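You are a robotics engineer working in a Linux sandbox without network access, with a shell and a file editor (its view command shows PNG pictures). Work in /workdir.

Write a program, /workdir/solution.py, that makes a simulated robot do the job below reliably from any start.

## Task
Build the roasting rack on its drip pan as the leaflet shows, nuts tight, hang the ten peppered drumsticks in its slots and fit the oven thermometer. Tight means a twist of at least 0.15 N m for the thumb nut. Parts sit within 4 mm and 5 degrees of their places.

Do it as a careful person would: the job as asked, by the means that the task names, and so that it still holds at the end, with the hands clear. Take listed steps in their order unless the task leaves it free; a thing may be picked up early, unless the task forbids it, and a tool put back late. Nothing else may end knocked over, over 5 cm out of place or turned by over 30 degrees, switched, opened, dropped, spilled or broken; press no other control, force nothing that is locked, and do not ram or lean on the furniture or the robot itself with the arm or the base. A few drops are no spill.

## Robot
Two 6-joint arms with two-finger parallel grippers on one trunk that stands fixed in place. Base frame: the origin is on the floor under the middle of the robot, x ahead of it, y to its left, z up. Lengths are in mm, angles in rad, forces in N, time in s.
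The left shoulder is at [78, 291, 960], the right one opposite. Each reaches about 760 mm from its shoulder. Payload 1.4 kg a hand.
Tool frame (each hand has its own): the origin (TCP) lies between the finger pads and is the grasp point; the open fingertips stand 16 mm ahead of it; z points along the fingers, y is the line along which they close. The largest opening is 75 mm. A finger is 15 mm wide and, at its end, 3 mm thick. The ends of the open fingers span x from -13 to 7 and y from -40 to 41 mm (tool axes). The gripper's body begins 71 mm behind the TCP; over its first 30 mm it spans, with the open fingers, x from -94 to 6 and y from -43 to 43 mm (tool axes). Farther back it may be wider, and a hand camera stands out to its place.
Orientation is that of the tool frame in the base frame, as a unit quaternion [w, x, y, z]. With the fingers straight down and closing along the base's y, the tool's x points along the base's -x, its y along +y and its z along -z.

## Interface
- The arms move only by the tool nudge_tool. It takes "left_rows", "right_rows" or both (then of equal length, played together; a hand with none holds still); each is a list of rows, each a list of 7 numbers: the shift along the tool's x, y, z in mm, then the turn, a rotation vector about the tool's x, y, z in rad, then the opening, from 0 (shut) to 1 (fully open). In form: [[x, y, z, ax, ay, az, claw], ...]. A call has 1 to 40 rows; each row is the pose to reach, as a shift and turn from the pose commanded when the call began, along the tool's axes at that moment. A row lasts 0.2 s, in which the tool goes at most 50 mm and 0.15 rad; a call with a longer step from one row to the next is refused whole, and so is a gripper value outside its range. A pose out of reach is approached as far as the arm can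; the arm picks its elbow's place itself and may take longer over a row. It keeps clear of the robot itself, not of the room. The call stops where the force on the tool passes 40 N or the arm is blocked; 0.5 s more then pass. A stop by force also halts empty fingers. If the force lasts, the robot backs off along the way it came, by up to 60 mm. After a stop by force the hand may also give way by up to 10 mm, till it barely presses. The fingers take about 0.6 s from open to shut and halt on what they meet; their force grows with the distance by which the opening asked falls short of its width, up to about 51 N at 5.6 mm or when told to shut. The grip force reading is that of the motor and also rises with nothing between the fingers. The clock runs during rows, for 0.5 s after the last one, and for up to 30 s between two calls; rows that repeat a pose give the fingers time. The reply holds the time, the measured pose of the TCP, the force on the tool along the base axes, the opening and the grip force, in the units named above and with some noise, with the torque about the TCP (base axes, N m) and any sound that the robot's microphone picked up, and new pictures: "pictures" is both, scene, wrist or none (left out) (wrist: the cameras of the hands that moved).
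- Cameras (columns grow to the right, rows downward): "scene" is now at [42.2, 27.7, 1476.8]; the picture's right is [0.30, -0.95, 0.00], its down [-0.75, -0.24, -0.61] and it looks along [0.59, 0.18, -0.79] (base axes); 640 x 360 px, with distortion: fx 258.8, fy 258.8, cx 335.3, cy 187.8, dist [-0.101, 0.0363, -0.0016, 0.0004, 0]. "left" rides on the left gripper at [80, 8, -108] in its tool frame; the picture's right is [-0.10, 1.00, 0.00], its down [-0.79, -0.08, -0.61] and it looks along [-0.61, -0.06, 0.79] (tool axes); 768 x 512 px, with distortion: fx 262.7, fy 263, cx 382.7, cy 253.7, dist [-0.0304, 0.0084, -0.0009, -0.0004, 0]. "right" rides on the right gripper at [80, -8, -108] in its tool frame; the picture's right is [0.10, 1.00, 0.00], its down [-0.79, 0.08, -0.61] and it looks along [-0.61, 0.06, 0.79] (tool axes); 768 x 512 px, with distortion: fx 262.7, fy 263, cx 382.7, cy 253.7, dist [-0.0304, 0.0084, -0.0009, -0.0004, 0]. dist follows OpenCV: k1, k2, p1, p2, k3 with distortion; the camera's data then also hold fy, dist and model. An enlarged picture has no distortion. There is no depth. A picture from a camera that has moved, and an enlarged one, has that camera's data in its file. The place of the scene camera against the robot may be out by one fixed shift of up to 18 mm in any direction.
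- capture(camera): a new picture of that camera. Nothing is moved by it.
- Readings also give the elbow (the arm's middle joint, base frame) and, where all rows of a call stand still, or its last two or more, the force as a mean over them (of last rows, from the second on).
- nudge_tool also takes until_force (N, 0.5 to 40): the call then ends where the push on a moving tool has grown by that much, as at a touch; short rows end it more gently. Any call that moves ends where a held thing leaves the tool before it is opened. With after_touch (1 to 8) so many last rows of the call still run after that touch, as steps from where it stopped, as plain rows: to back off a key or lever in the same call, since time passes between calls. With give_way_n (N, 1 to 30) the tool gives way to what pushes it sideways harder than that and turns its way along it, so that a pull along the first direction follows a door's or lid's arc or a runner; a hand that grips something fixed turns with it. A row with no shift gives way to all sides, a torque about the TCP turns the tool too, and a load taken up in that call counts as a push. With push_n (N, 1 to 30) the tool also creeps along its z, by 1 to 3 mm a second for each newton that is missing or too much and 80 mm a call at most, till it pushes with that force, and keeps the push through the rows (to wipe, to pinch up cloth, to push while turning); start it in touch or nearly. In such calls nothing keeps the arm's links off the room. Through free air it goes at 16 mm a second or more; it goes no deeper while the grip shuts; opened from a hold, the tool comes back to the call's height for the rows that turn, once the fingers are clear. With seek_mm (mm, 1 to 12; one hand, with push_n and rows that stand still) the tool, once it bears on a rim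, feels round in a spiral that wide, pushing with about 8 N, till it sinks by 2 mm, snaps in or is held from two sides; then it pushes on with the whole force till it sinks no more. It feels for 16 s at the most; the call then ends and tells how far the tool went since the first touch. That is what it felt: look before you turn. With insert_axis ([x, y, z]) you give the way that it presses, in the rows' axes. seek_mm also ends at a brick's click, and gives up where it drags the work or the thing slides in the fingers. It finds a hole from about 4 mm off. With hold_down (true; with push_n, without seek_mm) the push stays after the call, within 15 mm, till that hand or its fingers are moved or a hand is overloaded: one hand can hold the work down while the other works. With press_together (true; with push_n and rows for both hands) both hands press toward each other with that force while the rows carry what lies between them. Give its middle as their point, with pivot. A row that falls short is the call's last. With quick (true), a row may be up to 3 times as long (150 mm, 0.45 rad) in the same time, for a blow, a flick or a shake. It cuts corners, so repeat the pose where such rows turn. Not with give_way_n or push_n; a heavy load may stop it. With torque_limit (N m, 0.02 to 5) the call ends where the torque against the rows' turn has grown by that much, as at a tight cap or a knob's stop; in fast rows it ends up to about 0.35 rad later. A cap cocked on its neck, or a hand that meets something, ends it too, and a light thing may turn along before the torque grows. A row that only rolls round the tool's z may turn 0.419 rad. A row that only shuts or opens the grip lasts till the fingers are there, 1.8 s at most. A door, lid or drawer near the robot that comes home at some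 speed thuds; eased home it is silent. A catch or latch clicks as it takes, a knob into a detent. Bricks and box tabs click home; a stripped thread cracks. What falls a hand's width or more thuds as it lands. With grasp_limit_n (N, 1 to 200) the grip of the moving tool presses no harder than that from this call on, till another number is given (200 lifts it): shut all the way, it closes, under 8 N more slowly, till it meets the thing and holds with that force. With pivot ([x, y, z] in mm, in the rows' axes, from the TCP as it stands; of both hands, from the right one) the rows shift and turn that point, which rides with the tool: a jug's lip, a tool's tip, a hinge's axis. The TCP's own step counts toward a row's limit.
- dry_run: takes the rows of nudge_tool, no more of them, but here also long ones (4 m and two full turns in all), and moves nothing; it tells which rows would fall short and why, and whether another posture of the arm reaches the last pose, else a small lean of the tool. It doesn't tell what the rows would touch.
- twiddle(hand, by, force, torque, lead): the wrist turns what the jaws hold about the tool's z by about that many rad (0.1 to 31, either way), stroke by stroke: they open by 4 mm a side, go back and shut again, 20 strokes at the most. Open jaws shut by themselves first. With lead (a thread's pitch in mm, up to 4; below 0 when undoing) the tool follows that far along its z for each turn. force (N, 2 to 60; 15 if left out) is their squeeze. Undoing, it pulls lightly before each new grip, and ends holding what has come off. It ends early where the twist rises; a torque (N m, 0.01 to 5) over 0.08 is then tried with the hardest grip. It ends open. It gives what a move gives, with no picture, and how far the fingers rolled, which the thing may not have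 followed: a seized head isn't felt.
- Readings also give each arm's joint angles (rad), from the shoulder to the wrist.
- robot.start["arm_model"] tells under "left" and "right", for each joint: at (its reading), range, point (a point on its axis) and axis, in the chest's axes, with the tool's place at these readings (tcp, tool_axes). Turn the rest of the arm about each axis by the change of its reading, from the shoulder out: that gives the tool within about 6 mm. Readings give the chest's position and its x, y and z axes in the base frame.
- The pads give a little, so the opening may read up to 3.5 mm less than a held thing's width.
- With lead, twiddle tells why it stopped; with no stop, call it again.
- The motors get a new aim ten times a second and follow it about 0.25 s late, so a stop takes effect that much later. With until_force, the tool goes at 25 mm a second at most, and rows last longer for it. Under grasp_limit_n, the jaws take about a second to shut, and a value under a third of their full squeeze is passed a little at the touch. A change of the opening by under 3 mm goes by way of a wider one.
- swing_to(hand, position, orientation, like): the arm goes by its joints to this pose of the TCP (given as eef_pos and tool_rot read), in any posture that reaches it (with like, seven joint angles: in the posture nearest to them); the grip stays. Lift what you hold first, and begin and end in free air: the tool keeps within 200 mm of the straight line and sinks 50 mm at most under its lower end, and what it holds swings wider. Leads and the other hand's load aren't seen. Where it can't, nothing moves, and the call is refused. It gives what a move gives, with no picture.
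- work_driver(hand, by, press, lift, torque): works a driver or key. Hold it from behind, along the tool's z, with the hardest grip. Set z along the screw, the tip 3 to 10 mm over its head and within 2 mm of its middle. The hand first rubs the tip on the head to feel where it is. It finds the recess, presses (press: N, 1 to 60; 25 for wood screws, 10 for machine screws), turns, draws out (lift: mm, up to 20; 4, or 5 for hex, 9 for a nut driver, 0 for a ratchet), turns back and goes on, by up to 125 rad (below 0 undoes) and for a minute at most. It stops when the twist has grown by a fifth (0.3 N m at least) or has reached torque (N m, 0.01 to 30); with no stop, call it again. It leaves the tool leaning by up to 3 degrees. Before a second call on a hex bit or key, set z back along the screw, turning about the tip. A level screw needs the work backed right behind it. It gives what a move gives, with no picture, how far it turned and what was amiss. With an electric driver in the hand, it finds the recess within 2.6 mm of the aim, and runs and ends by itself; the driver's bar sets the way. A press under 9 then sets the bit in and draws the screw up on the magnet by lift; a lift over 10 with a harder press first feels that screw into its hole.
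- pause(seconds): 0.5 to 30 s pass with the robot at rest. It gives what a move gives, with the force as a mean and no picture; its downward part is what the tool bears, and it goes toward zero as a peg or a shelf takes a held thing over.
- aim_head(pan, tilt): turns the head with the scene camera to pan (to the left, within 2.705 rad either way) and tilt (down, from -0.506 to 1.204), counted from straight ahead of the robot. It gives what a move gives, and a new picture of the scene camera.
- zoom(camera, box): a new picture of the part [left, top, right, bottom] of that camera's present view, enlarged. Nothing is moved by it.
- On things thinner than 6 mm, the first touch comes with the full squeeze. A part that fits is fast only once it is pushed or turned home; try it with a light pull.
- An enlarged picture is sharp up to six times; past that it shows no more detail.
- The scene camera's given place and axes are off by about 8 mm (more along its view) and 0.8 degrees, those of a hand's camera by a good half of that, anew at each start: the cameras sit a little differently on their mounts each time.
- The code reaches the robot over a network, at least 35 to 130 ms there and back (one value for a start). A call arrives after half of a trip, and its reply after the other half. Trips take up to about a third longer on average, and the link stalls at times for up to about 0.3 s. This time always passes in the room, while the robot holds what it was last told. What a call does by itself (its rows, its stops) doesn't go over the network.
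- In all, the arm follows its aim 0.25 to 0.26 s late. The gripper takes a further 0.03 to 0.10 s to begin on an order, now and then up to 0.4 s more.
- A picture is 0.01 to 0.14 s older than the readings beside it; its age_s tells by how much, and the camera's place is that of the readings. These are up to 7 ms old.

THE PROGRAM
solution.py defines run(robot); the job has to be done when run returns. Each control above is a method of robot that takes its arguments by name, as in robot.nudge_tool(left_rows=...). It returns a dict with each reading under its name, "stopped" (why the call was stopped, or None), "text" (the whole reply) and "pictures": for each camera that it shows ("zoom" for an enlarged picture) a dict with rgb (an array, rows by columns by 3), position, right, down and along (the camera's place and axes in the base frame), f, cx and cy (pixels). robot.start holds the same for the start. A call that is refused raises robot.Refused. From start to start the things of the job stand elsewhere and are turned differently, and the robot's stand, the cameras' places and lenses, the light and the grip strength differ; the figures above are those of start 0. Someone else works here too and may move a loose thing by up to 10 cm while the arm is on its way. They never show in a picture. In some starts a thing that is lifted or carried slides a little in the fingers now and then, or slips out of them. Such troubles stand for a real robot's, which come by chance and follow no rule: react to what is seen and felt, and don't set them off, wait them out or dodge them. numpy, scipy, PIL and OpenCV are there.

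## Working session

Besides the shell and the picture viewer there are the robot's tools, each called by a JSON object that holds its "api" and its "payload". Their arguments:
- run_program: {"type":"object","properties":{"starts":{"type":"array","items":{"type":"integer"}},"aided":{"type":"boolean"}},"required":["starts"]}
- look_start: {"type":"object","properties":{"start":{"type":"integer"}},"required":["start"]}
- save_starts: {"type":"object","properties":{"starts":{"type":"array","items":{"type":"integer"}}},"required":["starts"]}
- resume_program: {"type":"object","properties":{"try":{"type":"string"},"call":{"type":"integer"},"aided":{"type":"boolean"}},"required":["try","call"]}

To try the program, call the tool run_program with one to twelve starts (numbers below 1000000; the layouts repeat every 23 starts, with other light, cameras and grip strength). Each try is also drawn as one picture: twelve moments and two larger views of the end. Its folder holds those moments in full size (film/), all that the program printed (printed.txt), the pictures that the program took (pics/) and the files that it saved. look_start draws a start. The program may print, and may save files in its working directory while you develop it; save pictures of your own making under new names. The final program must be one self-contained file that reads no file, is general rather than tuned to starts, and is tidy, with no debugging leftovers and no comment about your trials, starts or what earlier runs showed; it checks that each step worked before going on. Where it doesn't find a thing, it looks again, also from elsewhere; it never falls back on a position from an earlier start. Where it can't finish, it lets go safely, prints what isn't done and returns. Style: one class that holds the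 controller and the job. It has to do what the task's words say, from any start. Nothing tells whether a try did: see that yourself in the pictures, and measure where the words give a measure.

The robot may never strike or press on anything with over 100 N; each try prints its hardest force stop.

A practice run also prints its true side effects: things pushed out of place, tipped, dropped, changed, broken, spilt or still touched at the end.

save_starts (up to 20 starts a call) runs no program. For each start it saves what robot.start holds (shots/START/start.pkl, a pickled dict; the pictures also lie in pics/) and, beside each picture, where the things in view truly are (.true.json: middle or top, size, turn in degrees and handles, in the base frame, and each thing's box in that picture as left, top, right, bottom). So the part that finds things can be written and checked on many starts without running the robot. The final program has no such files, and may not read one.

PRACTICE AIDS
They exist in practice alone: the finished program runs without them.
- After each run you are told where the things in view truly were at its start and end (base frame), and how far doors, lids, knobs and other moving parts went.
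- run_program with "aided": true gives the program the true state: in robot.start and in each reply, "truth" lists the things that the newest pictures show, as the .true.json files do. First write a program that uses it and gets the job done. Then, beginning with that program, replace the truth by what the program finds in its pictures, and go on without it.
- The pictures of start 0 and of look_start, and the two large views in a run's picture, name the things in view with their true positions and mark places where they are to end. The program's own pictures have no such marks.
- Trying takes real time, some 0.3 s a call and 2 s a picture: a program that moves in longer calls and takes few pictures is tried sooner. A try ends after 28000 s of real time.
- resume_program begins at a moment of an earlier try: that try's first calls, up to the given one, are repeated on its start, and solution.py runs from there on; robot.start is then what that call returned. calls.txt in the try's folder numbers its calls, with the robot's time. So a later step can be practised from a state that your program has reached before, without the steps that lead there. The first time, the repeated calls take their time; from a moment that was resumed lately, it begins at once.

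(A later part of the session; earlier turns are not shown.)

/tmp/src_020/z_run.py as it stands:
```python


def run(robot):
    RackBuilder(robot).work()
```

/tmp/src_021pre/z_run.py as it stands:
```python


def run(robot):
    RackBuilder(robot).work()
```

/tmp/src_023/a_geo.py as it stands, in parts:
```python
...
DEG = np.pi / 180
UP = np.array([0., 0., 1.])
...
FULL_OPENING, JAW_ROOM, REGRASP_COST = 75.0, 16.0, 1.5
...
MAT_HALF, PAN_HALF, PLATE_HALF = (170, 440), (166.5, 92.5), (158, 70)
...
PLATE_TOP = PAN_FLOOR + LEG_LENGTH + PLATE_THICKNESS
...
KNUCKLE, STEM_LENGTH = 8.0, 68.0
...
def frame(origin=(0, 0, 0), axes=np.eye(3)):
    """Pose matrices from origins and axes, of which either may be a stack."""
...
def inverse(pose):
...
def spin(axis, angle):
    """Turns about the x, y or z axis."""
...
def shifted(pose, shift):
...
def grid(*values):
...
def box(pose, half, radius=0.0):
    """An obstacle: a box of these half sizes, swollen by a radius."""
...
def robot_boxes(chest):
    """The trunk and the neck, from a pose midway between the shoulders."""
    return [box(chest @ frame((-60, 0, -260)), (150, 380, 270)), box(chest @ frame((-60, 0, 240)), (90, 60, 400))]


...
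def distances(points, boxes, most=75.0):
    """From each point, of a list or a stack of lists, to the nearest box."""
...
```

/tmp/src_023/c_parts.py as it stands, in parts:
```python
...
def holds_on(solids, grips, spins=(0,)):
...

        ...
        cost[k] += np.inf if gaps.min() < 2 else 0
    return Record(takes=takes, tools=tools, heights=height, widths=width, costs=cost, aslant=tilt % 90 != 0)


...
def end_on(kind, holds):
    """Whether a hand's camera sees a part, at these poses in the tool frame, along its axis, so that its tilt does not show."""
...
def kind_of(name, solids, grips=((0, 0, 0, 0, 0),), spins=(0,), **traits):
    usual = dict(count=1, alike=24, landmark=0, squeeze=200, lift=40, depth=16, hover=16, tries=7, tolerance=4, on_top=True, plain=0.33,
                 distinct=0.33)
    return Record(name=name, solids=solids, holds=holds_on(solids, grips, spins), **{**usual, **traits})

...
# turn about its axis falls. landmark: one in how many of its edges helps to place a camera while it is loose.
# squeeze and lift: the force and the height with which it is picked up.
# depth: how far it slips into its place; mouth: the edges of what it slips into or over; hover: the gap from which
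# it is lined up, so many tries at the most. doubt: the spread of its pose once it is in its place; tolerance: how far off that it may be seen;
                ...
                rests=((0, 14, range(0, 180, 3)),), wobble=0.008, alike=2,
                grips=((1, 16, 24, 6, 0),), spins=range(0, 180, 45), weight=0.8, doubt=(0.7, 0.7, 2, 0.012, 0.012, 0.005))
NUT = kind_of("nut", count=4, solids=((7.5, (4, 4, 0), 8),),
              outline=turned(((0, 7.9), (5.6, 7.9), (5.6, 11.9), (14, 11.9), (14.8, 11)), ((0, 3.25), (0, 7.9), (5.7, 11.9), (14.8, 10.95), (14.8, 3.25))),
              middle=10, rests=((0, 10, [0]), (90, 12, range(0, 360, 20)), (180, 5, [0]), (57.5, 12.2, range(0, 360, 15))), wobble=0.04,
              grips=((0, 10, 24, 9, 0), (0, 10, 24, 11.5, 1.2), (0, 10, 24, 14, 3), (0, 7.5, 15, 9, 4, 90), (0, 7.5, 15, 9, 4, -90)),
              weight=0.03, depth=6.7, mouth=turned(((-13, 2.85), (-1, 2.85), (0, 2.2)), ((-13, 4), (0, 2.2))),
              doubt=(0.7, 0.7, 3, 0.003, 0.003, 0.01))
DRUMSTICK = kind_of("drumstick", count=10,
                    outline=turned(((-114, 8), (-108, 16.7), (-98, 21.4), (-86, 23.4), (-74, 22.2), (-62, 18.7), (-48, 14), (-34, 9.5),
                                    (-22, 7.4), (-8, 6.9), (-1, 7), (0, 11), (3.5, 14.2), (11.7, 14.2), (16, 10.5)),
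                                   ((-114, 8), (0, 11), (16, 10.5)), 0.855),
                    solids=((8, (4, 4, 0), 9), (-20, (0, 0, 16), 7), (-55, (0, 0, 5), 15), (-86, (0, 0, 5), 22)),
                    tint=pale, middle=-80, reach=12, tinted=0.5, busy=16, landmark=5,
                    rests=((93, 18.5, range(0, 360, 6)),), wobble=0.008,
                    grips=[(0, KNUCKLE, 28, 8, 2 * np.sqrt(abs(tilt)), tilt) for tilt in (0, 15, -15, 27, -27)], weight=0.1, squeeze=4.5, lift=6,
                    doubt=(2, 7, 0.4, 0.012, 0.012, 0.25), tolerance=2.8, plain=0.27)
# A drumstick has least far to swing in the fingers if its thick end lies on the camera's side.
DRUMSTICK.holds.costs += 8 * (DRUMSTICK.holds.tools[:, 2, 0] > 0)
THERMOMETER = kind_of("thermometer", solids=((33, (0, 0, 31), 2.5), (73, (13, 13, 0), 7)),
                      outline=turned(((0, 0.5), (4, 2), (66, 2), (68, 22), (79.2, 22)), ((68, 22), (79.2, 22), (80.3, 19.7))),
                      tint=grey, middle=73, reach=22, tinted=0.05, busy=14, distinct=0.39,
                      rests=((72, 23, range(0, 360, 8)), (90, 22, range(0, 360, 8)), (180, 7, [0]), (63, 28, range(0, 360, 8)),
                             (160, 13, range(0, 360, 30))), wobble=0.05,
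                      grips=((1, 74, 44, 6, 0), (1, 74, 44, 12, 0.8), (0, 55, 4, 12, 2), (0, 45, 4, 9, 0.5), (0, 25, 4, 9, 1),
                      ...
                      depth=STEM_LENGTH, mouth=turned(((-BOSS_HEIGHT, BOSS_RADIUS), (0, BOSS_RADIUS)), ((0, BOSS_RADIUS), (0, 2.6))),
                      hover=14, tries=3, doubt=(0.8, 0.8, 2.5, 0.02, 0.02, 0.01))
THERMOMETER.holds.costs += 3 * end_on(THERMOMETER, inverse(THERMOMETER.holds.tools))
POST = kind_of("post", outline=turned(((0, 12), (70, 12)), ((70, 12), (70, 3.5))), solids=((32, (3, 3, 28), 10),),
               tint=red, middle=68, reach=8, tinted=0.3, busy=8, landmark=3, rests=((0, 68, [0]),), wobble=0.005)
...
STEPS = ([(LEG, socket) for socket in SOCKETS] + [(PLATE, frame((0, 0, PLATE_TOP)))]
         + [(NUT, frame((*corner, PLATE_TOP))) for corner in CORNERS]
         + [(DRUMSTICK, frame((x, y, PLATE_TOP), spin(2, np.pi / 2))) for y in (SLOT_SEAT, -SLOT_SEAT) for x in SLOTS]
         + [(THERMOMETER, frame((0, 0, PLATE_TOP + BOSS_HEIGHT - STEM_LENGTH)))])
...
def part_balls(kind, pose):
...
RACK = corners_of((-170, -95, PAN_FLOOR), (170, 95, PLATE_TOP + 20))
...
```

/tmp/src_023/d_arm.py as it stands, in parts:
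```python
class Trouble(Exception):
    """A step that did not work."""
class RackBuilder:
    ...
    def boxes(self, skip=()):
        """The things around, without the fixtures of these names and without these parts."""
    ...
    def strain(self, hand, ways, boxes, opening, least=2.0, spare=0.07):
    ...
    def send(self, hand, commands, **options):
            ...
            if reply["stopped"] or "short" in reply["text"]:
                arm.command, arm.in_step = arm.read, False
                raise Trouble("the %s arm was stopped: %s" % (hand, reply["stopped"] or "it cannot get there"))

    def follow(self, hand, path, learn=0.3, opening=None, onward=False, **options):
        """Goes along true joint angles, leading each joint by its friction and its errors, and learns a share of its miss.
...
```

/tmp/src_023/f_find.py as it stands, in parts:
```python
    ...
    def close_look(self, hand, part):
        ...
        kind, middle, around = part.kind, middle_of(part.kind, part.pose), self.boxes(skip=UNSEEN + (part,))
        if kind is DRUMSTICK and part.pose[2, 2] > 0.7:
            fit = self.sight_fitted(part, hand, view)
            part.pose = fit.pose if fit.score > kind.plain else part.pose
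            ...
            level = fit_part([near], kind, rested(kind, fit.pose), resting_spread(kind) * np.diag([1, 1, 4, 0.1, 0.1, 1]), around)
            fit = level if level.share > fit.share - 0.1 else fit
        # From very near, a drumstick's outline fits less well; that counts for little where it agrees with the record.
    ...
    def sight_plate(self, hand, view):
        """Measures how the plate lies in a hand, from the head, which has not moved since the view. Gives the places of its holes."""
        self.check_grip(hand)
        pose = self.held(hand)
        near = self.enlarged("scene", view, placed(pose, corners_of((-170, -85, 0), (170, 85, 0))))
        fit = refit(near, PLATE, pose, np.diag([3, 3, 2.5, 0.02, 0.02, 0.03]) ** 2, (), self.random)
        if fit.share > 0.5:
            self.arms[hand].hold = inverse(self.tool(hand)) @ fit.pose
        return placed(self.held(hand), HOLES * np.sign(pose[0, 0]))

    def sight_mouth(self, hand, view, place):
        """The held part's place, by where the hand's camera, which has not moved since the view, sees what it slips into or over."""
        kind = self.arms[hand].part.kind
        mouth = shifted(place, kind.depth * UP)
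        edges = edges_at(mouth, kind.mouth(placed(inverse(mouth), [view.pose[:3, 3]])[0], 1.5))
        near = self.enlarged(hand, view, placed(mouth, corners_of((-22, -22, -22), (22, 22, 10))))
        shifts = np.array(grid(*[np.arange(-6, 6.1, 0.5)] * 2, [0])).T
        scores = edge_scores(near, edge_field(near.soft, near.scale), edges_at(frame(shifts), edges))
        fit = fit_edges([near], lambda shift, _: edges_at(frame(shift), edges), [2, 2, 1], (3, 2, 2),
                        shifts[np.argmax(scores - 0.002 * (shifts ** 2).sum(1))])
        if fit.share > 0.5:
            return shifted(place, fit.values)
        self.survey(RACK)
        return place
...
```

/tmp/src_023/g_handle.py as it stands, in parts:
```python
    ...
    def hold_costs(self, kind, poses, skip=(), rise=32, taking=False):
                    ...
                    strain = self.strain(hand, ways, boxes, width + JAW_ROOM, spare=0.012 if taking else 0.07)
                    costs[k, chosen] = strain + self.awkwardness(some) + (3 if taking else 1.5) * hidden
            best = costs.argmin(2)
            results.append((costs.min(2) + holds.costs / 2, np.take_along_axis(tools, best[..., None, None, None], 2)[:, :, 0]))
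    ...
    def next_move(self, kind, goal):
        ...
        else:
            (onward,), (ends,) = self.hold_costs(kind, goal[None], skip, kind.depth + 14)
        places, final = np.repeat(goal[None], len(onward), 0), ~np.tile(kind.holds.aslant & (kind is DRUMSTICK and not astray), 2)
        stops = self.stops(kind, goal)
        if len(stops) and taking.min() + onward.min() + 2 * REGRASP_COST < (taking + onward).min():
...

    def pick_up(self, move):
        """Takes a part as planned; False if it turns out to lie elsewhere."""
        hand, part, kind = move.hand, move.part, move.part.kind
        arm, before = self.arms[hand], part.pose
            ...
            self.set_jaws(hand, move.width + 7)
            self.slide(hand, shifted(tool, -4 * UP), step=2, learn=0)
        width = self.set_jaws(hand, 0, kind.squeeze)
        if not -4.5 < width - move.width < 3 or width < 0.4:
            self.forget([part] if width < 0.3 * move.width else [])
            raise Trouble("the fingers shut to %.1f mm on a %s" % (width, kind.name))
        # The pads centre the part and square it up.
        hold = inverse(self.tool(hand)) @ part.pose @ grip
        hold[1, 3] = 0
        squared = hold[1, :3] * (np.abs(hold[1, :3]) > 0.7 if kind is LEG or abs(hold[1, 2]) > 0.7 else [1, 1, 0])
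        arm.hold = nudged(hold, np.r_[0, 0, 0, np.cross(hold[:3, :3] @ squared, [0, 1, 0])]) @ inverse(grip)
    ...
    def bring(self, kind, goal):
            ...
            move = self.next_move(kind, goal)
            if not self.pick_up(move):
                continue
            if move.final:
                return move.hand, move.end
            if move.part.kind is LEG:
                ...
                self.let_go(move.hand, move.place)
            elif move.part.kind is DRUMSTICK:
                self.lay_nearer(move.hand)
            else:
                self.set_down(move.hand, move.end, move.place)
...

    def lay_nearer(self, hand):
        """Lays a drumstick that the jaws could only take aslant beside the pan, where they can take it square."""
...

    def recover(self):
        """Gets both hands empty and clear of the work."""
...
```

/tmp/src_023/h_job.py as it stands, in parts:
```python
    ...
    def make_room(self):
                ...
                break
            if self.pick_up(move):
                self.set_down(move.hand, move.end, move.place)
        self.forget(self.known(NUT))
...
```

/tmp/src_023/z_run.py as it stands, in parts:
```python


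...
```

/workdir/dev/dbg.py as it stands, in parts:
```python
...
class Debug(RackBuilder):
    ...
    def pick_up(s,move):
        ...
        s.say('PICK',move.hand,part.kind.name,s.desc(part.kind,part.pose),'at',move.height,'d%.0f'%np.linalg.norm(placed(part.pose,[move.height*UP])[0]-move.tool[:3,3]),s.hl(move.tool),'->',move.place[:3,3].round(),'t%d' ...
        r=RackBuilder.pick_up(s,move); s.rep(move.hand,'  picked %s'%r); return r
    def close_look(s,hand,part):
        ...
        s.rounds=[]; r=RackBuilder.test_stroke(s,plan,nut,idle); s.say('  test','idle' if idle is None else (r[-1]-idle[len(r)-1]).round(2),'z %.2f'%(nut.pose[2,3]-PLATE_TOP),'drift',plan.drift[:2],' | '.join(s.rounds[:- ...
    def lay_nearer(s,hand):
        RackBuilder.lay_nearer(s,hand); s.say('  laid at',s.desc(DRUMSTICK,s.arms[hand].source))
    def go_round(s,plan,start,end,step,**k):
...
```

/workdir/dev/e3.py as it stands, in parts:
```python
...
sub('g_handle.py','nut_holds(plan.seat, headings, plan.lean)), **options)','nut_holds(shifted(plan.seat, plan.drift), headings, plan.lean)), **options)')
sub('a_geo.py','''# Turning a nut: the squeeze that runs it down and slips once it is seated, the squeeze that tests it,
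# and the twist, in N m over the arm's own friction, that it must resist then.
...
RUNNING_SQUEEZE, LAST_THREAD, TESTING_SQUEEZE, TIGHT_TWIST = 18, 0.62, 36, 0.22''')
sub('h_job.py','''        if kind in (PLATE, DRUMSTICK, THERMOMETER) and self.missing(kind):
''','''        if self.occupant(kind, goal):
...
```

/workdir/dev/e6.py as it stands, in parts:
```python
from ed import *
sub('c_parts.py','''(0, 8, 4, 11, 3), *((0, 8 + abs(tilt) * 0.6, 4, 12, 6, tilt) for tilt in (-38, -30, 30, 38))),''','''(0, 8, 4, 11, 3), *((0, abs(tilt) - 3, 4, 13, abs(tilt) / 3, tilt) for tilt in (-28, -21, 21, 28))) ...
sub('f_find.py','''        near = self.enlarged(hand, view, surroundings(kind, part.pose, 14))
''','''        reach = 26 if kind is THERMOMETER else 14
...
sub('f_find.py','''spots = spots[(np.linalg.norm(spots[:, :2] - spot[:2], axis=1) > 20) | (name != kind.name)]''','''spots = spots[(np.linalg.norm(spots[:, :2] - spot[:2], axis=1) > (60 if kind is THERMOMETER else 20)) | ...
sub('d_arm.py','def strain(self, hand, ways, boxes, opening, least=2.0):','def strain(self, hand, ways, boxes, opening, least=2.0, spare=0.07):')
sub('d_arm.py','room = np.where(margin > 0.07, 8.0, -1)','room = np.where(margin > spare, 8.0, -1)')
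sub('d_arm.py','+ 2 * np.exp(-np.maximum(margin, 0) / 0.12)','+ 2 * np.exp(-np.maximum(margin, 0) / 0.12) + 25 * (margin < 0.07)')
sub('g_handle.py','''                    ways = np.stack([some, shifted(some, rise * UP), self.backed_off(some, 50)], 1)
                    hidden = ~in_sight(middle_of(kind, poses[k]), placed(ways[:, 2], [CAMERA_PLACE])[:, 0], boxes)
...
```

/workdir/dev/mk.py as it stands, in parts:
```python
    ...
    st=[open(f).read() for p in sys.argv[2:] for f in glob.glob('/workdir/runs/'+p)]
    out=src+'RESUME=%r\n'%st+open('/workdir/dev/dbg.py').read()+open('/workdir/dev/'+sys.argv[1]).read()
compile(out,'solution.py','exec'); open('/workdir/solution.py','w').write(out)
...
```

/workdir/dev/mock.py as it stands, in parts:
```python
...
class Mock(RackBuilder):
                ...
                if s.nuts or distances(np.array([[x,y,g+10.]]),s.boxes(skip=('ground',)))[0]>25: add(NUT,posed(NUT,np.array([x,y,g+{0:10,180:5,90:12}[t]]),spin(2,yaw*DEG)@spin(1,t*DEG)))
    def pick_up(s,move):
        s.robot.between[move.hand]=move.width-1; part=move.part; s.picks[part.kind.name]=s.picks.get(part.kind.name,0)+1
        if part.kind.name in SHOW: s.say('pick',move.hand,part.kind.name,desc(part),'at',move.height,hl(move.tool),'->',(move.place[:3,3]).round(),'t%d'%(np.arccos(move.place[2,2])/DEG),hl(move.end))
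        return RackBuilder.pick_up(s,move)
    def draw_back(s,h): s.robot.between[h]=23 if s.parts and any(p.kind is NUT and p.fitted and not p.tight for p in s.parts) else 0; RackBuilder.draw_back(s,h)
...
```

```bash
cd /workdir/dev; cat > e40.py <<'EOF'
from ed import *
# holds
sub('c_parts.py','return Record(takes=takes, tools=tools, heights=height, widths=width, costs=cost, aslant=tilt % 90 != 0)','return Record(takes=takes, tools=tools, heights=height, widths=width, costs=cost)')
sub('c_parts.py','''                 distinct=0.33)''','''                 distinct=0.33, roll_cost=0)''')
sub('c_parts.py','''                    rests=((93, 18.5, range(0, 360, 6)),), wobble=0.008,
                    grips=[(0, KNUCKLE, 28, 8, 2 * np.sqrt(abs(tilt)), tilt) for tilt in (0, 15, -15, 27, -27)], weight=0.1, squeeze=4.5, lift=6,
''','''                    rests=((93, 18.5, range(0, 360, 6)), (0, 34, [0])), wobble=0.008,
                    grips=[(0, KNUCKLE, 28, 8, 0)] + [(3, -84, 48 + abs(tilt) / 4, 4, 14 + abs(tilt) / 9, tilt) for tilt in (0, 18, -18, 36, -36)],
                    weight=0.1, squeeze=4.5, lift=6, roll_cost=60,
''')
sub('c_parts.py','DRUMSTICK.holds.costs += 8 * (DRUMSTICK.holds.tools[:, 2, 0] > 0)','DRUMSTICK.holds.costs += 8 * (DRUMSTICK.holds.tools[:, 2, 0] > 0) * (DRUMSTICK.holds.heights == KNUCKLE)')
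sub('c_parts.py','''# squeeze and lift: the force and the height with which it is picked up.
''','''# squeeze and lift: the force and the height with which it is picked up; roll_cost: the harm of jaws that are not level.
''')
sub('g_handle.py','''                    costs[k, chosen] = strain + self.awkwardness(some) + (3 if taking else 1.5) * hidden
''','''                    costs[k, chosen] = strain + self.awkwardness(some) + kind.roll_cost * np.abs(some[:, 2, 1]) + (3 if taking else 1.5) * hidden
''')
sub('g_handle.py','''        places, final = np.repeat(goal[None], len(onward), 0), ~np.tile(kind.holds.aslant & (kind is DRUMSTICK and not astray), 2)
''','''        places, final = np.repeat(goal[None], len(onward), 0), np.tile((kind is not DRUMSTICK) | (kind.holds.heights == KNUCKLE), 2)
''')
sub('g_handle.py','''    def pick_up(self, move):
        """Takes a part as planned; False if it turns out to lie elsewhere."""
''','''    def reach_for(self, move):
        """Brings the open fingers round a part as planned; False if it turns out to lie elsewhere."""
''')
sub('g_handle.py','''            self.slide(hand, shifted(tool, -4 * UP), step=2, learn=0)
        width = self.set_jaws(hand, 0, kind.squeeze)
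''','''            self.slide(hand, shifted(tool, -4 * UP), step=2, learn=0)
        return True

    def pick_up(self, move):
        """Grips and lifts the part between the fingers."""
        hand, part, kind = move.hand, move.part, move.part.kind
        arm, grip = self.arms[hand], frame(move.height * UP)
        width = self.set_jaws(hand, 0, kind.squeeze)
''')
sub('g_handle.py','''        self.check_grip(hand)
        return True

    def check_grip''','''        self.check_grip(hand)

    def draw_aside(self, move):
        """Draws a drumstick that cannot be taken by its knuckle along the mat, by its thick end, to where it can."""
        hand, part = move.hand, move.part
        length, heading = grid((70, 120), np.arange(0, 360, 30) * DEG)
        ways = np.linspace(0, 1, 7)[1:, None] * (length[:, None] * spin(2, heading)[:, :, 0])[:, None]
        tool, balls = self.tool(hand), part_balls(DRUMSTICK, part.pose)
        costs = self.strain(hand, shifted(tool, ways[:, ::-1]), self.boxes(skip=(part,)), move.width + JAW_ROOM, least=0.5, spare=0.012)
        costs += self.hold_costs(DRUMSTICK, shifted(part.pose, ways[:, -1]), (part,), taking=True)[0].min(1)
        swept = ways[:, :, None] + balls[:, :3]
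        costs[(distances(swept, self.boxes(skip=("ground", part))) - balls[:, 3]).min((1, 2)) < 8] = np.inf
        costs[(np.abs(swept[:, -1, :, :2]) > MAT_HALF).any((1, 2))] += 30
        if costs.min() == np.inf:
            raise Trouble("there is no room to draw a drumstick aside")
        self.set_jaws(hand, 0, DRUMSTICK.squeeze)
        self.slide(hand, shifted(tool, ways[costs.argmin(), -1] + 2 * UP), step=10, learn=0)
        part.pose = shifted(part.pose, ways[costs.argmin(), -1])
        self.draw_back(hand)

    def check_grip''')
sub('g_handle.py','''            if not self.pick_up(move):
                continue
            if move.final:
''','''            if not self.reach_for(move):
                continue
            if move.part.kind is DRUMSTICK and not move.final:
                self.draw_aside(move)
                continue
            self.pick_up(move)
            if move.final:
''')
sub('g_handle.py','''            elif move.part.kind is DRUMSTICK:
                self.lay_nearer(move.hand)
''','')
swap('g_handle.py','    def lay_nearer(','    def recover(','')
sub('h_job.py','''            if self.pick_up(move):
                self.set_down''','''            if self.reach_for(move):
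                self.pick_up(move)
                self.set_down''')
sub('f_find.py','if kind is DRUMSTICK and part.pose[2, 2] > 0.7:\n            fit = self.sight_fitted','if kind is DRUMSTICK and part.pose[2, 2] > 0.7 and part.pose[2, 3] > PLATE_TOP - 15:\n            fit = self.sight_fitted')
sub('f_find.py','fit = level if level.share > fit.share - 0.1 else fit','fit = level if level.share > fit.share - 0.2 else fit')
sub('a_geo.py','''    """The trunk and the neck, from a pose midway between the shoulders."""
    return [box(chest @ frame((-60, 0, -260)), (150, 380, 270)), box(chest @ frame((-60, 0, 240)), (90, 60, 400))]''','''    """The trunk, its front and the neck, from a pose midway between the shoulders."""
    return [box(chest @ frame(middle), half)
            for middle, half in (((-60, 0, -260), (150, 380, 270)), ((0, 0, -315), (115, 200, 200)), ((-60, 0, 240), (90, 60, 400)))]''')
sub('d_arm.py','''                arm.command, arm.in_step = arm.read, False
                raise''','''                arm.command, arm.in_step = arm.read, False
                if "left the tool" in str(reply["stopped"]):
                    arm.grip_width = np.inf
                raise''')
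# debug
sub('/workdir/dev/dbg.py','''    def pick_up(s,move):''','''    def reach_for(s,move):''')
sub('/workdir/dev/dbg.py','''        r=RackBuilder.pick_up(s,move); s.rep(move.hand,'  picked %s'%r); return r''','''        return RackBuilder.reach_for(s,move)
    def pick_up(s,move): RackBuilder.pick_up(s,move); s.rep(move.hand,'  picked')''')
sub('/workdir/dev/dbg.py','''    def lay_nearer(s,hand):
        RackBuilder.lay_nearer(s,hand); s.say('  laid at',s.desc(DRUMSTICK,s.arms[hand].source))''','''    def draw_aside(s,move):
        RackBuilder.draw_aside(s,move); s.say('  drawn to',s.desc(DRUMSTICK,move.part.pose))''')
sub('/workdir/dev/mock.py','def pick_up(s,move):','def reach_for(s,move):')
sub('/workdir/dev/mock.py','RackBuilder.pick_up(s,move)','RackBuilder.reach_for(s,move)')
EOF
python e40.py; grep -h "left the tool" ../runs/023*/log.txt | head -3; grep -n "pick_up" ../src/*.py; cat > t113.py <<'EOF'
from load import *
prof=np.array(((-114, 8), (-108, 16.7), (-98, 21.4), (-86, 23.4), (-74, 22.2), (-62, 18.7), (-48, 14), (-34, 9.5),(-22,7.4)))
z=np.arange(-114,-22,.2); r=np.interp(z,*prof.T); P=np.r_[np.c_[z+84,r],np.c_[z+84,-r]]
for t in(0,18,36):
    c,s_=np.cos(t*DEG),np.sin(t*DEG); u=P@[c,s_]; v=P@[-s_,c]
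    for h in(8,15,30): print(t,h,v[np.abs(u)<h].min().round(1),v[np.abs(u)<h].max().round(1))
EOF
python t113.py
```

```text
[440 906s]   ! nudge_tool ['stopped in row 7 (right hand): the held thing left the tool; the commanded pose is now the measured one']
[440 906s] RECOVER <run_path>.Trouble: the right arm was stopped: stopped in row 7 (right hand): the held thing left the tool; the commanded pose is now the measured one ['insist', 'fit', 'fit', 'fit', 'push_in', 'mate', 'travel', 'follow', 'send']
[672 1322s]   ! nudge_tool ['stopped in row 10 (right hand): the held thing left the tool; the commanded pose is now the measured one']
../src/g_handle.py:183:    def pick_up(self, move):
../src/g_handle.py:328:            self.pick_up(move)
../src/h_job.py:30:                self.pick_up(move)
0 8 -23.4 23.4
0 15 -23.4 23.4
0 30 -23.4 23.4
18 8 -24.4 24.7
18 15 -24.6 24.7
18 30 -24.6 24.7
36 8 -28.4 27.3
36 15 -30.6 27.6
36 30 -35.4 27.6
```

```bash
cd /workdir/dev; cat > e41.py <<'EOF'
from ed import *
sub('g_handle.py','''kind.depth + 14)
''','''kind.depth + 14)
            onward += kind.end_on_cost * np.tile(end_on(kind, inverse(kind.holds.tools)), 2)
''')
sub('c_parts.py','''THERMOMETER.holds.costs += 3 * end_on(THERMOMETER, inverse(THERMOMETER.holds.tools))
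''','')
sub('c_parts.py','hover=14, tries=3,','hover=14, tries=3, end_on_cost=3,')
sub('c_parts.py','hover=16, tries=7,','hover=16, tries=5,')
sub('c_parts.py','distinct=0.33, roll_cost=0)','distinct=0.33, roll_cost=0, end_on_cost=10)')
sub('c_parts.py','weight=0.8, doubt','weight=0.8, end_on_cost=0, doubt')
sub('c_parts.py','''# squeeze and lift: the force and the height with which it is picked up; roll_cost: the harm of jaws that are not level.
''','''# squeeze and lift: the force and the height with which it is picked up. roll_cost, end_on_cost: the harm of a hold
# with jaws that are not level, and of one in which the hand's camera sees it end on while it is fitted.
''')
EOF
python e41.py; python names.py; export OMP_NUM_THREADS=1; (timeout 500 python -u mock.py 10 > /tmp/m10.txt 2>&1 &  timeout 500 python -u mock.py 5 > /tmp/m5.txt 2>&1; wait); cat /tmp/m10.txt /tmp/m5.txt
```

```text
unused local between change
unused local polygon_edges step
unused local misses at
unused local socket_edges eye
unused local socket_edges step
unused local holds_on solid
unused local part_boxes pose
unused local search tilt
unused local search middles
unused local search_nuts near
unused local finger_boxes opening
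unused local survey landmarks
unused local known kind
unused local known fitted
unused local forget parts
unused local ground on_plate
unused local slot_costs skip
unused local stops headings
unused local next_move runs
unused local lift_way change
unused local layout s
unused local layout nm
unused local desc s
unused local hl s
unused local true name
unused globals {'run'}
unused methods set()
unknown self attrs set()
10 (490, -20)
   [216s] pick right nut [-176 -448  750] t0 y0 at 10.0 h14 l50 r0 -> [143.  45. 913.] t0 h29 l50 r0
   [527s]    strokes left lean 50 from 1 span 54 275s
   [527s] pick right nut [ -42 -491  750] t0 y0 at 10.0 h-15 l50 r0 -> [143. -45. 913.] t0 h14 l50 r0
   [810s]    strokes right lean 50 from 58 span 63 250s
   [810s] pick right nut [  85 -395  760] t0 y0 at 10.0 h29 l29 r0 -> [-143.   45.  913.] t0 h45 l29 r0
   [984s]    strokes left lean 0 from 49 span 186 141s
   [984s] pick right nut [ 190 -420  750] t0 y0 at 10.0 h14 l40 r0 -> [-143.  -45.  913.] t0 h45 l40 r0
   [1163s]    strokes right lean 0 from 132 span 186 147s
   [1163s] pick left drumstick [-141  232  768] t93 y-90 at 8.0 h-90 l26 r0 -> [108.  44. 907.] t0 h-37 l40 r0
   [1201s] pick left drumstick [-65 232 768] t93 y-90 at 8.0 h-90 l26 r0 -> [ 54.  44. 907.] t0 h-67 l40 r0
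   [1234s] pick left drumstick [ -3 232 768] t93 y-90 at 8.0 h-90 l26 r0 -> [  0.  44. 907.] t0 h-82 l29 r0
   [1268s] pick left drumstick [ 73 232 768] t93 y-90 at 8.0 h-90 l26 r0 -> [-54.  44. 907.] t0 h-90 l29 r0
   [1301s] pick left drumstick [134 232 768] t93 y-90 at -84.0 h107 l-27 r0 -> [-108.   44.  907.] t0 h-45 l20 r0
   [1319s] pick left drumstick [ 30 292 768] t93 y-90 at 8.0 h-90 l7 r0 -> [-108.   44.  907.] t0 h-45 l20 r0
   [1356s] pick right drumstick [-141 -232  768] t93 y90 at 8.0 h90 l26 r0 -> [108. -44. 907.] t0 h37 l40 r0
   [1391s] pick right drumstick [ -65 -232  768] t93 y90 at 8.0 h90 l26 r0 -> [ 54. -44. 907.] t0 h52 l29 r0
   [1425s] pick right drumstick [  -3 -232  768] t93 y90 at 8.0 h90 l26 r0 -> [  0. -44. 907.] t0 h90 l29 r0
   [1458s] pick right drumstick [  73 -232  768] t93 y90 at 8.0 h90 l26 r0 -> [-54. -44. 907.] t0 h90 l29 r0
   [1492s] pick right drumstick [ 134 -232  768] t93 y90 at -84.0 h54 l27 r-1 -> [-108.  -44.  907.] t0 h45 l20 r0
   [1510s] pick right drumstick [  14 -232  768] t93 y90 at 8.0 h90 l26 r0 -> [-108.  -44.  907.] t0 h45 l20 r0
   [1540s] pick right thermometer [ 291 -450  747] t180 y-26 at 8.0 h-10 l70 r0 -> [ -84. -303.  772.] t90 h-60 l-19 r0
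   [1566s] pick right thermometer [-120 -240  772] t90 y119 at 74.0 h-60 l0 r0 -> [ -85. -330.  750.] t72 h59 l-18 r0
   [1589s] pick right thermometer [-120 -390  773] t72 y-120 at 74.0 h-120 l-31 r0 -> [  0.   0. 866.] t0 h29 l40 r0
The rack is built, with its nuts tight, the drumsticks hung and the thermometer fitted.
   sim 1633s calls 650 pics 269 cpu 104s {'leg': 5, 'plate': 1, 'nut': 4, 'drumstick': 12, 'thermometer': 3}
5 (490, 130)
   [262s] pick left nut [-141 -326  760] t0 y0 at 10.0 h-59 l40 r0 -> [143.  45. 913.] t0 h-15 l40 r0
   [540s]    strokes left lean 40 from 20 span 66 242s
   [540s] pick right nut [  68 -303  760] t0 y0 at 10.0 h14 l20 r0 -> [-120. -390.  750.] t0 h0 l20 r0
   [563s] pick left nut [-120 -390  760] t0 y0 at 10.0 h-45 l50 r0 -> [143. -45. 913.] t0 h-30 l50 r0
   [1058s]    strokes left lean 50 from -29 span 30 454s
   [1058s] pick right nut [ -57 -443  750] t0 y0 at 10.0 h90 l29 r0 -> [-143.   45.  913.] t0 h59 l29 r0
   [1233s]    strokes left lean 0 from 69 span 186 139s
   [1233s] pick right nut [ 206 -374  745] t180 y0 at 10.0 h45 l50 r0 -> [-120. -380.  762.] t90 h89 l-30 r0
   [1258s] pick right nut [-120 -390  762] t90 y-90 at 10.0 h-90 l-40 r0 -> [-143.  -45.  913.] t0 h59 l50 r0
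   [1436s]    strokes left lean 0 from 56 span 186 140s
   [1436s] pick left drumstick [ -3 232 768] t93 y-90 at 8.0 h-90 l26 r0 -> [108.  44. 907.] t0 h-22 l29 r0
   [1473s] pick left drumstick [-65 232 768] t93 y-90 at 8.0 h-90 l26 r0 -> [ 54.  44. 907.] t0 h-67 l29 r0
   [1507s] pick left drumstick [-141  232  768] t93 y-90 at 8.0 h-90 l26 r0 -> [  0.  44. 907.] t0 h-82 l29 r0
   [1540s] pick left drumstick [ 73 232 768] t93 y-90 at 8.0 h-90 l26 r0 -> [-54.  44. 907.] t0 h-90 l20 r0
   [1574s] pick left drumstick [134 232 768] t93 y-90 at -84.0 h54 l32 r1 -> [-108.   44.  907.] t0 h-45 l9 r0
   [1592s] pick left drumstick [ 30 292 768] t93 y-90 at 8.0 h-90 l-2 r0 -> [-108.   44.  907.] t0 h-45 l9 r0
   [1625s] pick right drumstick [-141 -232  768] t93 y90 at 8.0 h90 l26 r0 -> [108. -44. 907.] t0 h37 l50 r0
   [1664s] pick right drumstick [ -65 -232  768] t93 y90 at 8.0 h90 l26 r0 -> [ 54. -44. 907.] t0 h67 l50 r0
   [1698s] pick right drumstick [  -3 -232  768] t93 y90 at 8.0 h90 l26 r0 -> [  0. -44. 907.] t0 h75 l40 r0
   [1732s] pick right drumstick [  73 -232  768] t93 y90 at 8.0 h90 l46 r0 -> [-54. -44. 907.] t0 h75 l29 r0
   [1766s] pick right drumstick [ 134 -232  768] t93 y90 at -84.0 h54 l37 r-1 -> [-108.  -44.  907.] t0 h45 l29 r0
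   [1785s] pick right drumstick [  14 -232  768] t93 y90 at 8.0 h90 l26 r0 -> [-108.  -44.  907.] t0 h45 l29 r0
   [1817s] pick right thermometer [-201 -574  747] t180 y-19 at 45.0 h-140 l-70 r0 -> [-155. -300.  750.] t72 h59 l38 r0
   [1846s] pick left thermometer [-120 -240  773] t72 y59 at 74.0 h59 l-31 r0 -> [  0.   0. 866.] t0 h-30 l40 r0
The rack is built, with its nuts tight, the drumsticks hung and the thermometer fitted.
   sim 1892s calls 752 pics 277 cpu 116s {'leg': 6, 'plate': 1, 'nut': 6, 'drumstick': 12, 'thermometer': 2}
```

```bash
cd /workdir/dev; cat > x14.py <<'EOF'
def experiment(s):
    s.say('layout',s.layout()); s.cap=1180
    try:
        s.insist(s.get_ready); s.steps(STEPS[:5]); s.find((NUT,THERMOMETER)); s.checkpoint('plate'); s.steps(STEPS[9:])
    except Trouble as e: print('FAILED',e)
    finally:
        s.cap=1e9; s.face(RACK); s.say('FINAL',s.true('drum'),s.true('therm'),s.true('nut'),s.true('leg'),s.true('plate')); print([k.name for k,g in STEPS if k is not NUT and not s.done(k,g)])
EOF
cp -r ../src /tmp/src_024; python mk.py x14.py
```

```text
11:10 2492 lines
```

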